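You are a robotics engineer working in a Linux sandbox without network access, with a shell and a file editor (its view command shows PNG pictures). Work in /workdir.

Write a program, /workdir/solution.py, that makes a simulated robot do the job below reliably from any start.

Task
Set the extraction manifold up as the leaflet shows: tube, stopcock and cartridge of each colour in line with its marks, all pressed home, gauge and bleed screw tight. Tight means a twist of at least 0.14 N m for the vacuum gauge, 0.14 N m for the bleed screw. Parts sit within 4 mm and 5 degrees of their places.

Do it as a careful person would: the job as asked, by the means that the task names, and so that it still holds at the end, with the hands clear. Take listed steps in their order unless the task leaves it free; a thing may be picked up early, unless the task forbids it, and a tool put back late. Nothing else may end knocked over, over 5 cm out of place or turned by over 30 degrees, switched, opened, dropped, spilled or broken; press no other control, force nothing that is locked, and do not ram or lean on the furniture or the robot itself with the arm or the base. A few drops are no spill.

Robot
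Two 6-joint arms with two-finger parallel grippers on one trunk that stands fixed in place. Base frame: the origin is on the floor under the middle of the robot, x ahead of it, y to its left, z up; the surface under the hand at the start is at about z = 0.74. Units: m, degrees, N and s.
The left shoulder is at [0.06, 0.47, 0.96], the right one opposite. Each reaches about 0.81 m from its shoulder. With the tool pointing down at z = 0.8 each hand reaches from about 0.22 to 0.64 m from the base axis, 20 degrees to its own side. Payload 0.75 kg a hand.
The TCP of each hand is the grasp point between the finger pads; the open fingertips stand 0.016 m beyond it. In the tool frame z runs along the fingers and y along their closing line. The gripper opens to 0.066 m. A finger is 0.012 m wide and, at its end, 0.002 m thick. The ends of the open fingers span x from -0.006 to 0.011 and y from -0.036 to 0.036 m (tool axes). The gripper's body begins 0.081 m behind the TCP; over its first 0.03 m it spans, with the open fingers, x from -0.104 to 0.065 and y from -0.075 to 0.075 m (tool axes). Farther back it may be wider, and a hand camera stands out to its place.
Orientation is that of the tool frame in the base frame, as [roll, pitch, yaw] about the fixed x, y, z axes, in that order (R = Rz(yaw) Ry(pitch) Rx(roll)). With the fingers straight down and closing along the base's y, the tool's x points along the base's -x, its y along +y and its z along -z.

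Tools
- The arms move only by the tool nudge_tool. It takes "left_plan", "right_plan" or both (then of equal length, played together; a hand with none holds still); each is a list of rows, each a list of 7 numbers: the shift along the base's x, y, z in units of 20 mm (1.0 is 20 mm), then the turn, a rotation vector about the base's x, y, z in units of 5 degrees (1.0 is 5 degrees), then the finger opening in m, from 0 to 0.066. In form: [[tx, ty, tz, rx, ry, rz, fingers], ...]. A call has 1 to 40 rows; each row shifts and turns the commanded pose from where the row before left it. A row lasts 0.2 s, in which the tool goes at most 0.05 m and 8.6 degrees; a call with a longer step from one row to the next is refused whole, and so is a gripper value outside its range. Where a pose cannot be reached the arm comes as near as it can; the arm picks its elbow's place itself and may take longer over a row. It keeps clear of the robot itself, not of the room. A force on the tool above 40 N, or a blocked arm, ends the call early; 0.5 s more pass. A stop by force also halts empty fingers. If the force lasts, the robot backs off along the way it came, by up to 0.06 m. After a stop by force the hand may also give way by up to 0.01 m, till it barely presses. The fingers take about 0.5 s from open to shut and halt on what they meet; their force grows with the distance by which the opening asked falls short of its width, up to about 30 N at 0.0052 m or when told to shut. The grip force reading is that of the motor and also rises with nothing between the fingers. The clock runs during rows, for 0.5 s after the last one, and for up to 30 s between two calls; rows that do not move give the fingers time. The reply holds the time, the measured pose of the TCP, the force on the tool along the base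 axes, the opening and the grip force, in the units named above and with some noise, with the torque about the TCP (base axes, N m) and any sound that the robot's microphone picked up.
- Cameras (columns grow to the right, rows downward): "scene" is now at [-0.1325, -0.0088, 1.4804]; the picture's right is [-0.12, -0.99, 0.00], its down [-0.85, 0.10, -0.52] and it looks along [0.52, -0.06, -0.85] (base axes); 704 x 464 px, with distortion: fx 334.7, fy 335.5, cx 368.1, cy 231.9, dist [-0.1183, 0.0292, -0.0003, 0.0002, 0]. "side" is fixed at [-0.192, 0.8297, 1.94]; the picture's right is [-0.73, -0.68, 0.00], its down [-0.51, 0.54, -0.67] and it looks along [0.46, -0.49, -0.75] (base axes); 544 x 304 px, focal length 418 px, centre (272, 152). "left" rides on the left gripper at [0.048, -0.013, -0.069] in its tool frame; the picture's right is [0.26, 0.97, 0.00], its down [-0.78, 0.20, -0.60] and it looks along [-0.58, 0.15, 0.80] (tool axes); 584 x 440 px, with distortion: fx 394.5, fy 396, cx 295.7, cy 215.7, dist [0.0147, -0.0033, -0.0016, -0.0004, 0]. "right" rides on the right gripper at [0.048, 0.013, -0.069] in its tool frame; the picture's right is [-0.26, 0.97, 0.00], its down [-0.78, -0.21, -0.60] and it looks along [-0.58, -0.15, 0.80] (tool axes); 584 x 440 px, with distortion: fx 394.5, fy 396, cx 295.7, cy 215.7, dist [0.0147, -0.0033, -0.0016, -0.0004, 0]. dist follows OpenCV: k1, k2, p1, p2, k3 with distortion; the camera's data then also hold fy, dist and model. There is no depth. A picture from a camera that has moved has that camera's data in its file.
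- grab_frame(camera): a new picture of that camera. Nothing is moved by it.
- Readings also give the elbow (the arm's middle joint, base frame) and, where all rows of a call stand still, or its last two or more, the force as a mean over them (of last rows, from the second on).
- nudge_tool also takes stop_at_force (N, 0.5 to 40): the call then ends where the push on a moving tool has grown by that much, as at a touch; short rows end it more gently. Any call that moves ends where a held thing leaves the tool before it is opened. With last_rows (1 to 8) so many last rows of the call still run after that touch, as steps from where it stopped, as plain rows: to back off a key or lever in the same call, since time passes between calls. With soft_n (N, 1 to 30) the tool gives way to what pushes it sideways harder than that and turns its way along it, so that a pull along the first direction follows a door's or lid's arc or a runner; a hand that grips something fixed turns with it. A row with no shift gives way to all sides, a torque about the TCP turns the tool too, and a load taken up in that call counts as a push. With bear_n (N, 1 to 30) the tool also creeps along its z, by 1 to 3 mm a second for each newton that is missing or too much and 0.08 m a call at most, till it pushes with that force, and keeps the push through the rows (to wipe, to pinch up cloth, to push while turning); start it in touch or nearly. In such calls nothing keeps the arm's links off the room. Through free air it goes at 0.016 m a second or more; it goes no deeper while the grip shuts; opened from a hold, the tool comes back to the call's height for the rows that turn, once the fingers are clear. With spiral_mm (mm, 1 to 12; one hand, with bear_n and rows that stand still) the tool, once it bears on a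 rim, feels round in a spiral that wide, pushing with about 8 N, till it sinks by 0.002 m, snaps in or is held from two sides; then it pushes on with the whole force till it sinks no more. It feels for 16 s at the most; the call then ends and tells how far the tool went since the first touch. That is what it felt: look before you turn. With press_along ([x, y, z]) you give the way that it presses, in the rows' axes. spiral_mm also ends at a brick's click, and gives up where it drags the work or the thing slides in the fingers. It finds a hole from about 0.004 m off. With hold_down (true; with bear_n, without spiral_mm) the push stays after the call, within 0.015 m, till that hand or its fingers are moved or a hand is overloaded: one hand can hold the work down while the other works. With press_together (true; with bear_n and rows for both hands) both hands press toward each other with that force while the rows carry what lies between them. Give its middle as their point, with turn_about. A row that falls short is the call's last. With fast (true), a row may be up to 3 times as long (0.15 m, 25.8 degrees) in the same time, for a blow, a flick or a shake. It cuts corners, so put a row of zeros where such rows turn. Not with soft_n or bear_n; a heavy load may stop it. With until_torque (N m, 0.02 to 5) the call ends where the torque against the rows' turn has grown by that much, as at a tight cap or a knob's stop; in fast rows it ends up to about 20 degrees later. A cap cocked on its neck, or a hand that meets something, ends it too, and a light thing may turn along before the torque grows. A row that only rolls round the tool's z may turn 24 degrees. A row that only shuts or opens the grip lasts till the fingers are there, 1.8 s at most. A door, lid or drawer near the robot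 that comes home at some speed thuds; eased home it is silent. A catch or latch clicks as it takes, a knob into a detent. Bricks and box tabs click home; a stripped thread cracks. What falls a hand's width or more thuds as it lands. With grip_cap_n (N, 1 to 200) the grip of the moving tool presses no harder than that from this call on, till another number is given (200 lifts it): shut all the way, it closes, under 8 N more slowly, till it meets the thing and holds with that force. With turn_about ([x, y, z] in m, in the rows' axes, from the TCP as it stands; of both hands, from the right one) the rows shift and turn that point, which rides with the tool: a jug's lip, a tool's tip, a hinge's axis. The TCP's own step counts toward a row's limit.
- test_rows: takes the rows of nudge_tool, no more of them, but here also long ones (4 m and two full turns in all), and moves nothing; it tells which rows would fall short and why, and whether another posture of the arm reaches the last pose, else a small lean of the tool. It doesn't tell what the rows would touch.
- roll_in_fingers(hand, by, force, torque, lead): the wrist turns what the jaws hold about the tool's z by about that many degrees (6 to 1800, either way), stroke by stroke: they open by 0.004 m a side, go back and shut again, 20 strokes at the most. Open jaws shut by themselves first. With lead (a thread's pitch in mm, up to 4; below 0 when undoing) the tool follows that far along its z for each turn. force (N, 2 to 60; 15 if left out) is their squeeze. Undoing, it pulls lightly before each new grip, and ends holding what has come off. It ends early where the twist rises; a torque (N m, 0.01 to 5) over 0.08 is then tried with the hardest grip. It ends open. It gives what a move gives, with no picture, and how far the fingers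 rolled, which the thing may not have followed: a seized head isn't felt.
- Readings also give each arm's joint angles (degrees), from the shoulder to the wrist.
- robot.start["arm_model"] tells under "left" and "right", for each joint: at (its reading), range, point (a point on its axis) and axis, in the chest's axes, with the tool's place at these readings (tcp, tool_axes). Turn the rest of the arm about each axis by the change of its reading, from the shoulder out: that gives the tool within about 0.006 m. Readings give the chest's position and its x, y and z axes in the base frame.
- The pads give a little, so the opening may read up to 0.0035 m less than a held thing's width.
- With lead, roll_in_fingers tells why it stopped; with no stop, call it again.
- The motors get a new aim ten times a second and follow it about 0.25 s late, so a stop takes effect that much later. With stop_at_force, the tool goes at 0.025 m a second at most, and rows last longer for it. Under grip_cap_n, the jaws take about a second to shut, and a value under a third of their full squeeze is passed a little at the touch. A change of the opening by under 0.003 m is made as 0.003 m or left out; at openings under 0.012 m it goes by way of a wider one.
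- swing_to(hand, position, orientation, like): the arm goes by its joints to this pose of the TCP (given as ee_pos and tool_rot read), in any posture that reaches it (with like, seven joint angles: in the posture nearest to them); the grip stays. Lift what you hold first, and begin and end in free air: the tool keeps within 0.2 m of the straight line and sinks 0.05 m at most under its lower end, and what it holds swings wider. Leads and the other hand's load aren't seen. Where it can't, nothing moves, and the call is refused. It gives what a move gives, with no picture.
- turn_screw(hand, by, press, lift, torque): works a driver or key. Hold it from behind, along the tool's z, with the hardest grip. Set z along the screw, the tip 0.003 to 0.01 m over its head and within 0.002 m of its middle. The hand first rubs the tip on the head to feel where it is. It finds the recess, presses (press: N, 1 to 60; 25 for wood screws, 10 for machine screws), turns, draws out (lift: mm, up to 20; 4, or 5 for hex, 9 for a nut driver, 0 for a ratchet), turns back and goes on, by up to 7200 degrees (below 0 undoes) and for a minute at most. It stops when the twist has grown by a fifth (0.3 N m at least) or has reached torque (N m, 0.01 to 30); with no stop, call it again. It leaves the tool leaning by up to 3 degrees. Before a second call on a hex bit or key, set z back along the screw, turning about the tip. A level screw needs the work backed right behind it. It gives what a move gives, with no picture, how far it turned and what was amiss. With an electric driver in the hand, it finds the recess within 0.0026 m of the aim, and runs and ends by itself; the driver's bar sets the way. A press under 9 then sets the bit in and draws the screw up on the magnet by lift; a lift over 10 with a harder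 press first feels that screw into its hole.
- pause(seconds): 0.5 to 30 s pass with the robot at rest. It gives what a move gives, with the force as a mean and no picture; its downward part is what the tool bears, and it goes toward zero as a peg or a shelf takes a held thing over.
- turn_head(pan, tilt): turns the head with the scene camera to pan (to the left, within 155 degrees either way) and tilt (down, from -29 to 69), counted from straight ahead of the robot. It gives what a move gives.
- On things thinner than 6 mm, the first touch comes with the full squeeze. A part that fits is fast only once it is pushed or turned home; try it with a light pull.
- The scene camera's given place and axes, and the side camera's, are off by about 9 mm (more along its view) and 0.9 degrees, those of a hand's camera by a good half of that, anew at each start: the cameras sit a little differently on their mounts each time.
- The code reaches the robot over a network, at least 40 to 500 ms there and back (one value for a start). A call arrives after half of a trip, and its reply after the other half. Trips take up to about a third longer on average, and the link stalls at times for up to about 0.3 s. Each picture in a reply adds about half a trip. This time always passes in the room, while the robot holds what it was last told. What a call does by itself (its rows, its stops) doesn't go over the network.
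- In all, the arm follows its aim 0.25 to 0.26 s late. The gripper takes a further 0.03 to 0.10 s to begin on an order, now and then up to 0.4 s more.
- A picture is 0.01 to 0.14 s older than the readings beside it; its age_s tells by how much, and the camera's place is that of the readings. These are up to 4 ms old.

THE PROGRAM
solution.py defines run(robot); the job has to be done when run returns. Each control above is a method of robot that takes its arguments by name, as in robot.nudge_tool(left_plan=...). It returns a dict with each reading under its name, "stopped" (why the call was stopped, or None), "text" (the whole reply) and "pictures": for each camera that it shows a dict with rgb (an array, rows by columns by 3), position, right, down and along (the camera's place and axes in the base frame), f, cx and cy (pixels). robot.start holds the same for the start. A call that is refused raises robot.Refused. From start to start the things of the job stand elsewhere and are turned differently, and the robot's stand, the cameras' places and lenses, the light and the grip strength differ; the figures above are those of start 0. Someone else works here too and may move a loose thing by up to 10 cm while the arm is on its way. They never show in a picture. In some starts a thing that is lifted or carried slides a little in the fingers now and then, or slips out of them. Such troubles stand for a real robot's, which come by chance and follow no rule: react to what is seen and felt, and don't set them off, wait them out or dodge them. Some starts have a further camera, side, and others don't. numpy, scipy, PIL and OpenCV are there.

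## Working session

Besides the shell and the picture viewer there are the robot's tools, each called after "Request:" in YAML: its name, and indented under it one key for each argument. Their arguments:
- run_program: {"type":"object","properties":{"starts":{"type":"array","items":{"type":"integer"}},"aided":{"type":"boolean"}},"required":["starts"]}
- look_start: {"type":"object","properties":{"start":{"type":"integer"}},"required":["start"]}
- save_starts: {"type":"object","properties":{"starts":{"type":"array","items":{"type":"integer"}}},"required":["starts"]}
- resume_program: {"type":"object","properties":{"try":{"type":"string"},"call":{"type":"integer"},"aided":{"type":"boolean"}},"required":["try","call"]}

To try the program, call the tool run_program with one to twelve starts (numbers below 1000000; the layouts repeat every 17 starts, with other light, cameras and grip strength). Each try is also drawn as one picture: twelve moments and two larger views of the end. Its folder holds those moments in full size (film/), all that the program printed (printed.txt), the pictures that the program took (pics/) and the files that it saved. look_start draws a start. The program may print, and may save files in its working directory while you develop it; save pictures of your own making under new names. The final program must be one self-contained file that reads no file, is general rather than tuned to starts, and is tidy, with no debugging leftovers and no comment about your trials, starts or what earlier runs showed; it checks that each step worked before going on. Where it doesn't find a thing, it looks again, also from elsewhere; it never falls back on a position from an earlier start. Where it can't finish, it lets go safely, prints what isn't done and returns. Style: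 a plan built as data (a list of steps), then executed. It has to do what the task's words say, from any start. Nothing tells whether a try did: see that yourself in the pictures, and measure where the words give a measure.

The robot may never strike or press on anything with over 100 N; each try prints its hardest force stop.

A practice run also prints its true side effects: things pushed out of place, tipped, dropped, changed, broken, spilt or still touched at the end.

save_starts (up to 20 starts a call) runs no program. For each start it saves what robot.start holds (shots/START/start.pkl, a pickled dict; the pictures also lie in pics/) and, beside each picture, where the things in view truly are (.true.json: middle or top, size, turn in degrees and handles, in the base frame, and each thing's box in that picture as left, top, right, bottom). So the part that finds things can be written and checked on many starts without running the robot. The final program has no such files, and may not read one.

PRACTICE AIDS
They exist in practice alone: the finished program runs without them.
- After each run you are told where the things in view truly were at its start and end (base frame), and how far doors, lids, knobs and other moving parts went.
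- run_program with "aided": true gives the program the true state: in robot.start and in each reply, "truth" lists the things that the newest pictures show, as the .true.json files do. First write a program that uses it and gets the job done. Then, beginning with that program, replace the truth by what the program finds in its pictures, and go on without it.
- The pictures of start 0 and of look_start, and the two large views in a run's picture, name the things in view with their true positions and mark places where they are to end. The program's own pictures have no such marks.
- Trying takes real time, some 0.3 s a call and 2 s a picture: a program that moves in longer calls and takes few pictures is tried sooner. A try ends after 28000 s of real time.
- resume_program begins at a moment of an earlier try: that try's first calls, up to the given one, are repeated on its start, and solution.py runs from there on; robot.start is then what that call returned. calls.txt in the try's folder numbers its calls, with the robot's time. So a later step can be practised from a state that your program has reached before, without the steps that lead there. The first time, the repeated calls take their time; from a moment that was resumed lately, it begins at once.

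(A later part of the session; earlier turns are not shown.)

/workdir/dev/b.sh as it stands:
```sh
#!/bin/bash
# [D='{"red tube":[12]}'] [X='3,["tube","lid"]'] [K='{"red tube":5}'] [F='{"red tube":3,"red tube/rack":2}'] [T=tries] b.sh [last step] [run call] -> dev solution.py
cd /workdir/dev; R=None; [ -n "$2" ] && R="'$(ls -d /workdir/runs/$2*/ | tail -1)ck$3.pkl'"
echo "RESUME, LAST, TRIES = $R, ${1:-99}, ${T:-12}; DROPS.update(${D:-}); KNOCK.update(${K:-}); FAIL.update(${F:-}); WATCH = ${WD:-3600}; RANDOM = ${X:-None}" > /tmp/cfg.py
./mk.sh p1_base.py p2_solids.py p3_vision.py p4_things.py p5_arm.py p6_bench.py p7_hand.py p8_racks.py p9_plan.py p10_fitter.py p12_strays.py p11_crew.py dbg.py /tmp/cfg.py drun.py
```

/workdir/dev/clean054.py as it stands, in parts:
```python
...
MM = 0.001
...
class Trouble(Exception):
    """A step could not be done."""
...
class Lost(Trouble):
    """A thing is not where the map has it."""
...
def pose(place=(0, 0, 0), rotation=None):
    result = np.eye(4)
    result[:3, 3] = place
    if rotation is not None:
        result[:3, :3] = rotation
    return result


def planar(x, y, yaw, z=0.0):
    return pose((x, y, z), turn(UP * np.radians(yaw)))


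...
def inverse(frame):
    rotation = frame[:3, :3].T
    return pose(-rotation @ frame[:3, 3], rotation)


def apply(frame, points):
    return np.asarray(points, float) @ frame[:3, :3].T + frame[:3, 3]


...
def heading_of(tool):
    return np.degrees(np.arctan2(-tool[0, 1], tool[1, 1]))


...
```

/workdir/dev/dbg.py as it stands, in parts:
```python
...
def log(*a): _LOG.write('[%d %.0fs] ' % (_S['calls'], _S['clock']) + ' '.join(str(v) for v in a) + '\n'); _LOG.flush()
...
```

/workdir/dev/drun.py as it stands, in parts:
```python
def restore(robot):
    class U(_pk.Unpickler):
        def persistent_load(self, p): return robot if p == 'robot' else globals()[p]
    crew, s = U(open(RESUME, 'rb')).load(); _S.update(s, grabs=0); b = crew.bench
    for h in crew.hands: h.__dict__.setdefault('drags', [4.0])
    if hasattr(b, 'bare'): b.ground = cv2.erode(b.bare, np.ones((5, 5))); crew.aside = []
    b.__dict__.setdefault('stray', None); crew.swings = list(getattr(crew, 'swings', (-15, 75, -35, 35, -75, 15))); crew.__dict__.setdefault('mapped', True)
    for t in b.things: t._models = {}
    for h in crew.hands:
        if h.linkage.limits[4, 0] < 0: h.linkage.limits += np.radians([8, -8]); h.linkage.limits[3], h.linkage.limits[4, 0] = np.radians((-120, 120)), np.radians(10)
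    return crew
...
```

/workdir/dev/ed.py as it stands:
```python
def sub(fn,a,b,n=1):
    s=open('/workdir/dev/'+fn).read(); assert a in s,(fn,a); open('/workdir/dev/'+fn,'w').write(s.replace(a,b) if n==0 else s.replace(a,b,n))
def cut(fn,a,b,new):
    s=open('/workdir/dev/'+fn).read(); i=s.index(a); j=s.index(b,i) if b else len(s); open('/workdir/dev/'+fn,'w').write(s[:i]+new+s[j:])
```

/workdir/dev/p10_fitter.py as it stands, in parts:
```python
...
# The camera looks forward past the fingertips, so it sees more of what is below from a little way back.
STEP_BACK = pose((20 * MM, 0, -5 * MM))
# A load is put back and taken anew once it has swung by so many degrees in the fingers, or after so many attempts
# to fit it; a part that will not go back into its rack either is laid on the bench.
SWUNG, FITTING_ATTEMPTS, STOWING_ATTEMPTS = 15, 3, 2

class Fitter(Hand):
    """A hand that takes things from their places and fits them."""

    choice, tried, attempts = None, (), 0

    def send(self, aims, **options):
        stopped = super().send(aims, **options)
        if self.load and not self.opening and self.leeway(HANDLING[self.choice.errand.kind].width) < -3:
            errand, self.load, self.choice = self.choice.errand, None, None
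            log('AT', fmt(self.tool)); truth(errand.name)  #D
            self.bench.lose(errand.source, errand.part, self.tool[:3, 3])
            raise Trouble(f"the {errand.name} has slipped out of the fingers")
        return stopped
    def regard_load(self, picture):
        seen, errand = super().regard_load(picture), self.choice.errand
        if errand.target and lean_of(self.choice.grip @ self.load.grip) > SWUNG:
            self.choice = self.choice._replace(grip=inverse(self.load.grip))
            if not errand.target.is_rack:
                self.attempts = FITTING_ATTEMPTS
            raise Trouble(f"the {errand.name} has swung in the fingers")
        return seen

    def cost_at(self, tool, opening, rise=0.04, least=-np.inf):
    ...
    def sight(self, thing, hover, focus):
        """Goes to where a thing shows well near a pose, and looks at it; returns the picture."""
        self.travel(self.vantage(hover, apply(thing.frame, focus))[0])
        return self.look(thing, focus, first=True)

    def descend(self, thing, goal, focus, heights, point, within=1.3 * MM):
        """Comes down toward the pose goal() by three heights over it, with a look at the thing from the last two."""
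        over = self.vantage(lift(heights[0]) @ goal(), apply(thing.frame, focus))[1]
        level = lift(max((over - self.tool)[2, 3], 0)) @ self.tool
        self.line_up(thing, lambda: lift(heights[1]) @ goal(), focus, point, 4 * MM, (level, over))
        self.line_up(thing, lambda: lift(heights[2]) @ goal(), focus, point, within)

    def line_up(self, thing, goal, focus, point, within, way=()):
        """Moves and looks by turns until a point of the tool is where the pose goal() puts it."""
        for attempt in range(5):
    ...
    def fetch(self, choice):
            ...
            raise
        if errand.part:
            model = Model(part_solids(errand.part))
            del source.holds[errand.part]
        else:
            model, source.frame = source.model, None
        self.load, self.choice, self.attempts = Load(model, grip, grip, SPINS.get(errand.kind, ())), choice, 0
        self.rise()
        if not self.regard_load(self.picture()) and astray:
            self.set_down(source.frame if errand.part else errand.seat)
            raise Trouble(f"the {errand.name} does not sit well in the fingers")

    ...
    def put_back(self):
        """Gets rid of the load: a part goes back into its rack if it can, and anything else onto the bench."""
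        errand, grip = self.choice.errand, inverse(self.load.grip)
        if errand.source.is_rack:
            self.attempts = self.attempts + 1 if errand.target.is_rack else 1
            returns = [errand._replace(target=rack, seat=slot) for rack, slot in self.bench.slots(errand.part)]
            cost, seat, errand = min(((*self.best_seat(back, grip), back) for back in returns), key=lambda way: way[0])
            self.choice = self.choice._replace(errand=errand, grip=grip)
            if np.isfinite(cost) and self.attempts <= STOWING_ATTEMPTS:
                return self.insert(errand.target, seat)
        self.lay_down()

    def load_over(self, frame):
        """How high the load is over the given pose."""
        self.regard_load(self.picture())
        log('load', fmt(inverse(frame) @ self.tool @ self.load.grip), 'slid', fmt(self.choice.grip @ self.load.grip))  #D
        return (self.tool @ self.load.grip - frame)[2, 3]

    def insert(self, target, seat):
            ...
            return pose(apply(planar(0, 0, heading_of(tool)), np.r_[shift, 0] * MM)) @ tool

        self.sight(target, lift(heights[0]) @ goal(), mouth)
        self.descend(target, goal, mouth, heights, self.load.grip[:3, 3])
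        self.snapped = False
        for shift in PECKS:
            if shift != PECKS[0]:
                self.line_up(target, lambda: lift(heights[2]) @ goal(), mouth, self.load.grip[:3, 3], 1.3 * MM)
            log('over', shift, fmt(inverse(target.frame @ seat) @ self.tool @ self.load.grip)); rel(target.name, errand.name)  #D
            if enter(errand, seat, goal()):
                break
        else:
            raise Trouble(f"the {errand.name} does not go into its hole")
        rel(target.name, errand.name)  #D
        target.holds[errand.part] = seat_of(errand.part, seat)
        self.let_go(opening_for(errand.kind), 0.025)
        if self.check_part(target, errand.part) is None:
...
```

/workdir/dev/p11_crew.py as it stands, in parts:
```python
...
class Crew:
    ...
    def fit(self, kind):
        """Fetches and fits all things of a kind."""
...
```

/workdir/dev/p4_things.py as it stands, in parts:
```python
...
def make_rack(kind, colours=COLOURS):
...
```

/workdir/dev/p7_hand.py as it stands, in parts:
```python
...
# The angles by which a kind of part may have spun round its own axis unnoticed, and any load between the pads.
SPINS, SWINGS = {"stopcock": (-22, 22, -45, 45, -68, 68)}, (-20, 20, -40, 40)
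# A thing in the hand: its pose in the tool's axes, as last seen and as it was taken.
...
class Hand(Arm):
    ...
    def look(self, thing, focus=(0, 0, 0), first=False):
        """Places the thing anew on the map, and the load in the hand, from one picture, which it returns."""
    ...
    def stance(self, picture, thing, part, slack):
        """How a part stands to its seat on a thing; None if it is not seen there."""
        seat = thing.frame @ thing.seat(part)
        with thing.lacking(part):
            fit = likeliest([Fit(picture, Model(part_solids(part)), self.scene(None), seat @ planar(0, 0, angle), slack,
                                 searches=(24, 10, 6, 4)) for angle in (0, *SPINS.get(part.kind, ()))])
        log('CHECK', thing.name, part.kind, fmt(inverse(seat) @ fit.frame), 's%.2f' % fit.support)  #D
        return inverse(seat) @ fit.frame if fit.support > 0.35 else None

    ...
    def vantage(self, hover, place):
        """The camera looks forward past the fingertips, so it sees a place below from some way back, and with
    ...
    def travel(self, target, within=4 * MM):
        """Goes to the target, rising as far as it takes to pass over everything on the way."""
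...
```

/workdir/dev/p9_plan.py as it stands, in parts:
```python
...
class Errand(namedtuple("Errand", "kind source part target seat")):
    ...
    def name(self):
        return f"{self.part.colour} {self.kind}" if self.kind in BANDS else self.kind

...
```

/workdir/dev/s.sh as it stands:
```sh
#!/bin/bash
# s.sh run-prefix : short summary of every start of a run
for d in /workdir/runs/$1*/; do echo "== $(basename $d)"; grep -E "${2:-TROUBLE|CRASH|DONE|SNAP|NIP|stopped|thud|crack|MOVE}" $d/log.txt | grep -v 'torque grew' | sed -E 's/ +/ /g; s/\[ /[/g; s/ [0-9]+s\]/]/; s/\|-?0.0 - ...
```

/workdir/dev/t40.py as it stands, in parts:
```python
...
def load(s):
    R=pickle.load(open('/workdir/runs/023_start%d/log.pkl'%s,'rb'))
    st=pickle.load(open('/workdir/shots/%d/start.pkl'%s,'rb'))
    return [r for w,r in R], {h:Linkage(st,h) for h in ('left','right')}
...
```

```bash
cd /workdir/dev; cat > /tmp/e.py <<'EOF'
from ed import *
sub('p7_hand.py','(-20, 20, -40, 40)','(-20, 20, -40, 40, -60, 60)')
sub('p7_hand.py','''        return inverse(seat) @ fit.frame if fit.support > 0.35 else None''','''        return inverse(seat) @ fit.frame if fit.support > (0.55 if part.kind == "tube" else 0.35) else None''')
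sub('p10_fitter.py','''    choice, tried, attempts = None, (), 0
''','''    choice, tried, attempts, load_seen = None, (), 0, True
''')
sub('p10_fitter.py','''        seen, errand = super().regard_load(picture), self.choice.errand
''','''        self.load_seen, errand = super().regard_load(picture), self.choice.errand
''')
sub('p10_fitter.py','''has swung in the fingers")
        return seen
''','''has swung in the fingers")
''')
sub('p10_fitter.py','''        if not self.regard_load(self.picture()) and astray:
''','''        self.regard_load(self.picture())
        if astray and not self.load_seen:
''')
sub('p10_fitter.py','''        if errand.source.is_rack:
            self.attempts =''','''        if errand.source.is_rack and self.load_seen:
            self.attempts =''')
sub('p10_fitter.py','''        """How high the load is over the given pose."""
''','''        """How high the load is seen to be over the given pose."""
''')
sub('p10_fitter.py','''        return (self.tool @ self.load.grip - frame)[2, 3]
''','''        return (self.tool @ self.load.grip - frame)[2, 3] if self.load_seen else np.inf
''')
sub('p10_fitter.py','''            log('over', shift''','''            if not self.load_seen:
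                self.attempts = FITTING_ATTEMPTS
                raise Trouble(f"the {errand.name} cannot be made out in the fingers")
            log('over', shift''')
sub('p10_fitter.py','''        """Goes to where a thing shows well near a pose, and looks at it; returns the picture."""
        self.travel(self.vantage(hover, apply(thing.frame, focus))[0])
        return self.look(thing, focus, first=True)
''','''        """Goes to where a thing shows well near a pose, and looks at it; returns the picture."""
        place = apply(thing.frame, focus)
        views = [self.vantage(pose(step) @ hover, place + step)[0]
                 for step in apply(planar(0, 0, heading_of(hover)), SIDESTEPS[:3 if self.load else 1])]
        for view in views:
            self.travel(view)
            with suppress(Lost):
                picture = self.look(thing, focus, first=True)
                if view is not views[0]:
                    self.travel(views[0])
                return picture
        raise Lost(thing)
''')
sub('p10_fitter.py','''STEP_BACK = pose((20 * MM, 0, -5 * MM))
''','''STEP_BACK = pose((20 * MM, 0, -5 * MM))
# A load may hide what it is brought to; then the hand steps back and aside for a look (ahead, left, up).
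SIDESTEPS = np.array([(0, 0, 0), (-40, 25, 10), (-40, -25, 10)]) * MM
''')
EOF
PYTHONPATH=.:$PYTHONPATH python /tmp/e.py; grep -n "regard_load" p*.py; cat p12_strays.py | sed -n 150,254p; sed -n 60,139p p6_bench.py
```

```text
p10_fitter.py:37:    def regard_load(self, picture):
p10_fitter.py:38:        self.load_seen, errand = super().regard_load(picture), self.choice.errand
p10_fitter.py:165:        self.regard_load(self.picture())
p10_fitter.py:186:        self.regard_load(self.picture())
p10_fitter.py:216:        self.regard_load(self.picture())
p10_fitter.py:308:            self.regard_load(picture)
p11_crew.py:154:            holder.regard_load(holder.picture())
p11_crew.py:174:        holder.regard_load(holder.picture())
p7_hand.py:136:            self.regard_load(picture)
p7_hand.py:148:                self.regard_load(picture)
p7_hand.py:162:    def regard_load(self, picture):
    return found


# How high (mm) a stray part may be taken, and by how much the tool may lean from the upright.
STRAY_HEIGHTS = {"tube": (63, 48, 25), "cartridge": (58, 46, 25), "stopcock": (31,), "gauge": (26,),
                 "bleed screw": (23,)}
STRAY_LEANS = (-45, -38, -28, -15, 0, 15, 28, 38, 46, 52)
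# By how much (mm) the pads may stay short of a part that lies flat, and what that costs.
SHORT = ((0, 0.0), (4, 0.1), (7, 0.4))
# A way to take a stray part: the tool's heading, tilt and pose in the part's axes once the shutting fingers
# have swivelled the part into the start pose.
Pick = namedtuple("Pick", "cost hand heading tilt grip start")


def picks_for(hand, stray, swivels):
    """For each tilt, the best way for a hand to take the stray part."""
    ((kind, _),), down, best = stray.holds, -stray.frame[2, :3], {}
    tried = [choice.grip[2] for choice in hand.tried if choice.errand.source.name == stray.name]
    for heading in np.degrees(np.arctan2(down[1], down[0])) + np.arange(0, 360, 15):
        ahead, aside, below = down @ spin(2, np.radians(heading))
        if abs(aside) >= 0.52:
            continue
        for lean, height, (short, cost), swivel in product(STRAY_LEANS, STRAY_HEIGHTS[kind], SHORT, swivels):
            tilt = wrap(np.degrees(np.arctan2(ahead, -below)) + lean)
            grip = held_at((0, 0, height), heading, tilt) @ lift(-short * MM)
            cost += 0.1 * (lean / 40) ** 2 + 3 * aside ** 2 + (STRAY_HEIGHTS[kind][0] - height) / 60 + abs(swivel) / 50
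            cost += 0.3 * sum(np.abs(grip[2] - other).sum() < 0.15 for other in tried)
            if cost < getattr(best.get(round(tilt / 5)), "cost", np.inf):
                start = pose(UP * height * MM, turn(down * np.radians(swivel))) @ lift(-height * MM)
                cost += hand.cost_at(stray.frame @ start @ grip, opening_for(kind, start), least=0)
                if cost < getattr(best.get(round(tilt / 5)), "cost", np.inf):
                    best[round(tilt / 5)] = Pick(cost, hand, heading, tilt, grip, start)
    return list(best.values())


def stowing(bench, pick):
    """The best way to stand the stray part in its rack with a pick."""
    (part,), choices = bench.stray.holds, []
    for rack, slot in bench.slots(part):
        errand = Errand(part.kind, bench.stray, part, rack, slot)
        cost, seat = pick.hand.best_seat(errand, pick.grip) if -46 < pick.tilt < 58 else (np.inf, slot)
        cost += pick.cost + 0.3 * ramp(pick.tilt, 0, -45) + 0.2 * ramp(pick.tilt, 30, 58)
        choices.append(Choice(cost, pick.hand, errand, pick.start, seat, pick.grip))
    return min(choices, key=lambda choice: choice.cost)


def rests_for(bench, hands):
    """Rated poses in which the stray part could lie on the open bench, so that a hand gets it into its rack."""
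    (part,), rests = bench.stray.holds, []
    height, opening = STRAY_HEIGHTS[part.kind][0], opening_for(part.kind)
    lying = pose(rotation=spin(1, np.pi / 2)) @ lift(-height * MM / 2)
    picks = [Pick(0, hand, heading, tilt, held_at((0, 0, height), heading, tilt) @ lift(-4 * MM), np.eye(4))
             for hand in hands for heading, tilt in ((0, 46), (180, -42))]
    onward = [choice for choice in (stowing(bench, pick) for pick in picks) if np.isfinite(choice.cost)]
    for (x, y, _), yaw in product(bench.open_places(), range(0, 360, 30)):
        rest = planar(x, y, yaw, BENCH + 0.02) @ lying
        rests.append((min([choice.cost + choice.hand.cost_at(rest @ choice.grip, opening, least=0)
                           for choice in onward], default=np.inf), rest))
    return sorted((rest for rest in rests if np.isfinite(rest[0])), key=lambda rest: rest[0])


def rescue(bench, hands):
    """The best next move of the stray part: into its rack, or else to where it lies better."""
    stray, (part,), choices, rests = bench.stray, bench.stray.holds, [], None
    for swivels, good in (((0,), 2.4), ((-20, 20, -40, 40, -58, 58), np.inf)):
        picks = [pick for hand in hands for pick in picks_for(hand, stray, swivels)]
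        choices += [stowing(bench, pick) for pick in picks]
        for pick in picks * int(min([choice.cost for choice in choices], default=0) > 1.6):
            rests = rests_for(bench, hands) if rests is None else rests
            roll = planar(0, 0, 180 * (pick.tilt < 0) - pick.heading)
            laid = ((cost, lift(BENCH - lowest(stray.model, rest @ roll)) @ rest @ roll) for cost, rest in rests)
            for cost, rest in islice((rest for rest in laid if np.isfinite(pick.hand.strain(rest[1] @ pick.grip))), 12):
                cost += 0.7 + pick.cost + pick.hand.cost_at(rest @ pick.grip, opening_for(part.kind), least=-3 * MM)
                errand = Errand(part.kind, stray, part, None, rest)
                choices.append(Choice(cost, pick.hand, errand, pick.start, rest, pick.grip))
        if any(choice.cost < good for choice in choices):
            return min(choices, key=lambda choice: choice.cost)
    raise Trouble(f"no hand gets at the {stray.name}")


# Where the carrier may be pinched when it lies on its side (mm from its middle, and over its base), and how far
# it is still rolled when it is let go from there.
PLATES = ((15, 48, 28), (27, 1.5, 38))


def righting(bench, hands):
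    """The best way to pinch the carrier by the upper edge of a plate, and to leave it so that it tips onto its base."""
    carrier, kind, choices = bench.carrier, "carrier's edge", []
    side, opening = np.sign(carrier.frame[2, 1]), opening_for(kind)
    for hand, (y, z, roll) in product(hands * (bench.stray is carrier), PLATES):
        edge = pose(np.array([0, side * y, z]) * MM, spin(0, -side * np.pi / 2))
        tipped = pose(rotation=spin(0, side * np.radians(roll)))
        tipped = lift(-lowest(carrier.model, tipped)) @ tipped
        spots = free_spots(bench, hand, held_at((0, 0, HANDLING["carrier"].height), 0, 0))[:1500:7]
        picks = [(awkward + hand.cost_at(carrier.frame @ edge @ grip, opening, least=0), edge @ grip)
                 for grip, awkward in grips_for(kind)]
        for cost, grip in sorted((pick for pick in picks if np.isfinite(pick[0])), key=lambda pick: pick[0])[:3]:
            for (spot_cost, spot), yaw in product(spots, (0, 180)):
                rest = spot @ planar(0, 0, yaw) @ tipped
                if np.isfinite(hand.strain(rest @ grip)) and bench.well_inside(apply(rest @ grip, -UP * 0.1)):
                    total = cost + spot_cost + roll / 50 + hand.cost_at(rest @ grip, opening, least=0)
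                    choices.append(Choice(total, hand, Errand(kind, carrier, None, None, rest), np.eye(4), rest, grip))
    if not choices:
        raise Hopeless(f"the {bench.stray.name} lies on its side where no hand can right it")
    return min(choices, key=lambda choice: choice.cost)
        gaps = np.minimum(points[:, 2] - BENCH, most)
        for thing in self.things:
            local, corners = apply(inverse(thing.frame), points), thing.bulk.corners
            near = ((local > corners.min(0) - most) & (local < corners.max(0) + most)).all(1)
            if near.any():
                gaps[near] = np.minimum(gaps[near], thing.bulk.gap(local[near]))
        return gaps

    def slots(self, part):
        """The free places for a part in its rack."""
        kind = "screw" if part in (GAUGE, BLEED) else part.kind
        rack = next(rack for rack in self.racks if rack.name.startswith(kind))
        seats = [seat for other, seat in make_rack(kind).holds.items() if kind != "screw" or other == part]
        return [(rack, seat_at(*seat)) for seat in seats
                if all(abs(held[0] - seat[0]) > 1 for held in rack.holds.values())]

    def holes(self):
        """The places in which the stray part is as good as put away."""
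        part, = self.stray.holds
        return self.slots(part) + [(self.carrier, seat_for(part))] * (part.kind == "tube")

    def well_inside(self, places):
        """Whether places are on the bench and some way from its edge."""
        cells = np.rint((places[..., :2] - MAP_CENTRE + MAP_REACH) / MAP_CELL).astype(int)
        cells = cells.clip(0, np.array(self.ground.shape) - 1)
        return cv2.erode(self.ground, np.ones((5, 5)), borderValue=0)[cells[..., 0], cells[..., 1]] > 0

    def open_places(self):
        """Places on the bench with room all round for a small part and a hand."""
        for place in product(np.arange(0.26, 0.6, 0.05), np.arange(-0.6, 0.61, 0.06), [BENCH]):
            ring = apply(pose(place), list(product((-0.05, 0, 0.05), (-0.05, 0, 0.05), [0.025])))
            if self.well_inside(ring).all() and self.gaps(ring, 0.02).min() > 0.015:
                yield np.array(place)

    def picture(self):
        return Picture(self.robot.grab_frame(camera="scene")["pictures"]["scene"])

    def survey(self):
        """Puts each thing where it most likely is in the scene camera's picture, and maps the bare bench."""
        picture, self.racks = self.picture(), [make_rack(kind) for kind in RACKS]
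        kinds = kinds_in(picture)
        bare = kinds["bench"].copy()
        for group in ([self.lid], [self.tank], [self.carrier], list(self.racks), [self.leaflet]):
            while group:
                found = [(*self._search(picture, kinds, thing), thing) for thing in group]
                score, frame, thing = max(found, key=lambda entry: entry[0])
                group.remove(thing)
                thing.frame = frame
                if score >= 0.3 and thing is not self.leaflet:
                    bare[silhouette(picture, thing, 3)] = 1
                    for image in kinds.values():
                        image[silhouette(picture, thing, 0)] = 0
        xs, ys = [np.arange(c - r, c + r, MAP_CELL) for c, r in zip(MAP_CENTRE, MAP_REACH)]
        pixels = picture.project(np.stack(np.meshgrid(xs, ys, [BENCH], indexing="ij"), -1)[:, :, 0])
        ground = ((picture.sample(pixels, bare) > 0.5) & picture.shows(pixels)).astype(np.uint8)
        self.ground = cv2.erode(cv2.medianBlur(ground, 3), np.ones((5, 5)))

    def locate(self, thing):
        """Looks round the place of a thing with the scene camera, and follows it on the map if it has moved."""
        picture = self.picture()
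        kinds = kinds_in(picture)
        for other in self.things:
            if other not in thing.stack + [self.leaflet, self.tank]:
                for image in kinds.values():
                    image[silhouette(picture, other, 0)] = 0
        score, frame = search_bench(picture, kinds, thing.probes, thing.frame[:2, 3], (0.14, 0.14),
                                    yaw_of(thing.frame) + np.arange(-40, 41, 2), 3 * MM, 1, thing.frame[2, 3])[0]
        log('LOCATE', thing.name, score, fmt(frame))  #D
        shifts = apply(frame, thing.outline()) - apply(thing.frame, thing.outline())
        if score > 0.3 and np.linalg.norm(shifts, axis=1).max() > 0.025:
            thing.move_to(frame)

    def _search(self, picture, kinds, thing):
        if thing is self.leaflet:
            yaws = np.arange(-120, -59, 3)
            return search_bench(picture, kinds, thing.probes, (0.8, 0), (0.2, 0.4), yaws, 6 * MM, 1)[0]
        yaws = np.arange(0, 360, 4) if thing in (self.lid, self.carrier) else np.arange(-180, 0, 4)
        _, frame = search_bench(picture, kinds, thing.probes, (0.48, 0), (0.3, 0.58), yaws, 4 * MM, 1)[0]
        return search_bench(picture, kinds, thing.probes, frame[:2, 3], (0.01, 0.01),
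                            yaw_of(frame) + np.arange(-5, 6), 1.5 * MM, 1)[0]
```

```bash
cd /workdir/dev; cat > /tmp/e.py <<'EOF'
from ed import *
sub('drun.py','''    for t in b.things: t._models = {}
''','''    for t in b.things: t._models = {}
    for t in b.racks: t.solids = make_rack(t.name[:-5]).solids
''')
EOF
PYTHONPATH=.:$PYTHONPATH python /tmp/e.py; cat /tmp/cfg.py; grep -E 'CK|=====|KNOCK' /workdir/runs/056_start122/log.txt | cut -c1-100 | sed -n 8,26p; K='{"yellow tube":5,"blue tube":7}' ./b.sh 5 056_start122 184
```

```text
RESUME, LAST, TRIES = None, 5, 20; DROPS.update(); KNOCK.update({"yellow tube":5,"blue tube":12,"red tube":20}); FAIL.update({"green tube":3,"green tube/rack":2}); WATCH = 1500; RANDOM = None
[98 234s] CK 98 step 4
[98 234s] CK 98 step 4
[98 234s] ===== red tube left cost 0.01 tilt 8 head -0 turns 45 105
[100 238s] CHECK tube rack tube (-0.1 -0.2 -0.2|-0.2 0.2 -0.0) s0.83
[113 254s] KNOCK 20
[115 256s] CK 115 step 4
[116 259s] CK 116 step 4
[134 281s] CHECK tube rack tube (-0.2 -0.1 0.4|0.2 0.2 -0.0) s0.86
[135 283s] CK 135 step 4
[135 283s] ===== red tube left cost 0.03 tilt 0 head -0 turns 45 105
[137 288s] CHECK tube rack tube (-0.0 -0.2 -0.1|0.6 0.6 -0.0) s0.80
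[158 311s] CHECK carrier tube (0.1 -0.0 0.5|-0.4 -0.1 0.0) s0.70
[159 313s] CK 159 step 4
[159 313s] ===== purple tube left cost 0.01 tilt 8 head -0 turns 45 90
[161 317s] CHECK tube rack tube (-0.0 -0.2 -0.3|-0.5 0.3 -0.0) s0.84
[182 342s] CHECK carrier tube (0.2 0.1 0.3|-0.5 0.0 0.0) s0.82
[183 344s] CK 183 step 4
[183 344s] ===== yellow tube left cost 0.06 tilt 16 head -0 turns 60 105
[186 351s] CHECK tube rack tube (-0.0 -0.1 -0.0|-0.0 -0.1 0.0) s0.72
```

```bash
cd /workdir/dev; K='{"yellow tube":12,"blue tube":12}' F='{"green tube":3,"green tube/rack":2}' T=20 WD=1500 ./b.sh 5 056_start122 183; ls -la ../solution.py
```

```text
-rw-r--r-- 1 agent agent 164522 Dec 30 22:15 ../solution.py
```

Request:
resume_program:
  try: "056_start122"
  call: 183
  aided: true

```text
start 122: the program ran to its end; ended at 664 s after 203 calls; force stops 0; side effects: none; picture: runs/057_start122/film.png
truly, at the start (base frame, m): manifold tank middle [0.423, 0.066, 0.787], turned 169.0 degrees; tube carrier middle [0.314, 0.318, 0.782], turned -91.0 degrees; manifold lid middle [0.345, -0.202, 0.765], turned 80.0 degrees; red collection tube middle [0.409, 0.211, 0.781], turned -92.0 degrees; yellow collection tube middle [0.414, 0.322, 0.781], turned -92.0 degrees; green collection tube middle [0.408, 0.174, 0.781], turned -92.0 degrees; blue collection tube middle [0.412, 0.285, 0.781], turned -92.0 degrees; purple collection tube middle [0.411, 0.248, 0.781], turned -92.0 degrees; red stopcock middle [0.473, -0.22, 0.766], turned -88.0 degrees; red cartridge middle [0.547, 0.323, 0.781], turned -102.0 degrees; yellow stopcock middle [0.475, -0.257, 0.766], turned -88.0 degrees; yellow cartridge middle [0.524, 0.214, 0.781], turned -102.0 degrees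; green stopcock middle [0.471, -0.146, 0.766], turned -88.0 degrees; green cartridge middle [0.539, 0.287, 0.781], turned -102.0 degrees; blue stopcock middle [0.476, -0.294, 0.766], turned -88.0 degrees; blue cartridge middle [0.555, 0.359, 0.781], turned -102.0 degrees
truly, at the end (base frame, m): manifold tank middle [0.422, 0.059, 0.787], turned -140.0 degrees; tube carrier middle [0.422, 0.06, 0.788], turned -139.0 degrees; manifold lid middle [0.586, -0.401, 0.765], turned 30.0 degrees; red collection tube middle [0.474, 0.104, 0.788], turned -56.0 degrees; yellow collection tube middle [0.449, 0.082, 0.788], turned 121.0 degrees; green collection tube middle [0.422, 0.06, 0.787], turned -139.0 degrees; blue collection tube middle [0.397, 0.038, 0.787], turned 136.0 degrees; purple collection tube middle [0.371, 0.015, 0.787], turned -93.0 degrees; red stopcock middle [0.473, -0.22, 0.766], turned -88.0 degrees; red cartridge middle [0.547, 0.323, 0.781], turned -102.0 degrees; yellow stopcock middle [0.475, -0.257, 0.766], turned -88.0 degrees; yellow cartridge middle [0.524, 0.214, 0.781], turned -102.0 degrees; green stopcock middle [0.471, -0.146, 0.766], turned -88.0 degrees; green cartridge middle [0.539, 0.287, 0.781], turned -102.0 degrees; blue stopcock middle [0.476, -0.294, 0.766], turned -88.0 degrees; blue cartridge middle [0.555, 0.359, 0.781], turned -102.0 degrees
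```

```bash
cd /workdir/dev; W=150 ./s.sh 057 'TROUBLE|CRASH|DONE|stopped|FOUND|RESCUE|SPOT|CHECK|SLIDE|KNOCK|====='
```

```text
== 057_start122
[183] ===== yellow tube left cost 0.06 tilt 16 head -0 turns 60 105
[186] CHECK tube rack tube (-0.0 -0.1 0.1|-0.1 -0.1 -0.0) s0.72
[197] KNOCK 12
[199] SLIDE regard_load<glance<look<line_up (5.9 -0.2 -4.2|0.5 58.3 -0.2) s0.68
[199] TROUBLE Trouble the yellow tube has swung in the fingers @ regard_load:1862<glance:1301<look:1315<line_up:1925<descend:1918<insert:2052<_ins:300
[215] CHECK tube rack tube (-0.2 0.2 0.3|-0.8 -0.5 0.0) s0.47
[217] CHECK tube rack tube (0.1 0.1 0.0|-0.2 0.1 0.0) s0.69
[218] ===== yellow tube left cost 0.07 tilt 8 head -0 turns 90 105
[220] CHECK tube rack tube (0.1 -0.2 0.0|-0.5 -0.0 -0.0) s0.82
[248] CHECK carrier tube (-0.0 0.1 0.2|-0.4 -0.1 -0.0) s0.72
[249] ===== blue tube left cost 0.06 tilt 16 head -0 turns 60 75
[252] CHECK tube rack tube (-0.1 -0.2 -0.1|-0.5 0.3 -0.0) s0.84
[261] KNOCK 12
[263] SLIDE regard_load<glance<look<line_up (6.8 -0.1 -4.9|0.3 55.7 0.3) s0.86
[263] TROUBLE Trouble the blue tube has swung in the fingers @ regard_load:1862<glance:1301<look:1315<line_up:1925<descend:1918<insert:2052<_ins:3004<
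[281] CHECK tube rack tube (0.0 0.0 0.2|-0.1 0.1 -0.0) s0.79
[282] ===== blue tube left cost 0.06 tilt 8 head -0 turns 60 75
[284] CHECK tube rack tube (-0.0 -0.1 -0.1|-0.8 0.3 0.0) s0.82
[307] CHECK carrier tube (-0.1 -0.2 0.0|-0.4 -0.0 -0.0) s0.89
[308] ===== green tube left cost 0.07 tilt 8 head -0 turns 45 90
[310] CHECK tube rack tube (-0.1 -0.2 -0.3|-0.4 0.4 0.0) s0.80
[317] TROUBLE Trouble forced failure green tube @ _ins:3003<deliver:2721<fit:2710
[318] TROUBLE Trouble forced failure green tube @ _ins:3003<deliver:2721<fit:2710
[319] TROUBLE Trouble forced failure green tube @ _ins:3003<deliver:2721<fit:2710
[320] TROUBLE Trouble forced failure green tube/rack @ _ins:3003<put_back:2030<deliver:2718<fit:2710
[320] TROUBLE Trouble forced failure green tube/rack @ _ins:3003<put_back:2030<recover:2842
[320] SPOT (378.0 587.6 744.9|-10.0 53.3 19.6)
[332] FOUND green tube (368.8 582.7 744.8|-91.7 30.5 -76.5) lean 87 centre [0.408 0.599 0.747]
[332] RESCUE left cost 0.49 to tube rack (74.0 0.0 4.0 -120.0) grip (2.7 -4.5 71.7|-131.3 74.9 50.7) tool (434.7 610.3 756.0|26.6 -132.8 11.0) leans 4
[355] CHECK tube rack tube (-0.0 -0.1 -0.3|0.1 0.3 -0.0) s0.80
[360] FOUND green tube (404.7 176.6 744.6|-0.7 0.1 -92.4) lean 1 centre [0.405 0.177 0.787]
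[360] ===== green tube left cost 0.08 tilt 16 head -0 turns 45 90
[362] CHECK tube rack tube (-0.1 -0.1 -0.4|-0.3 0.3 -0.0) s0.85
[385] CHECK carrier tube (0.3 -0.5 -0.4|-0.5 0.0 0.0) s0.84
[386] DONE
```

```bash
cd /workdir/dev; X='2,["tube","stopcock","cartridge","gauge","bleed screw","tube","cartridge","stopcock"]' WD=3000 ./b.sh
```

```text
(no output)
```

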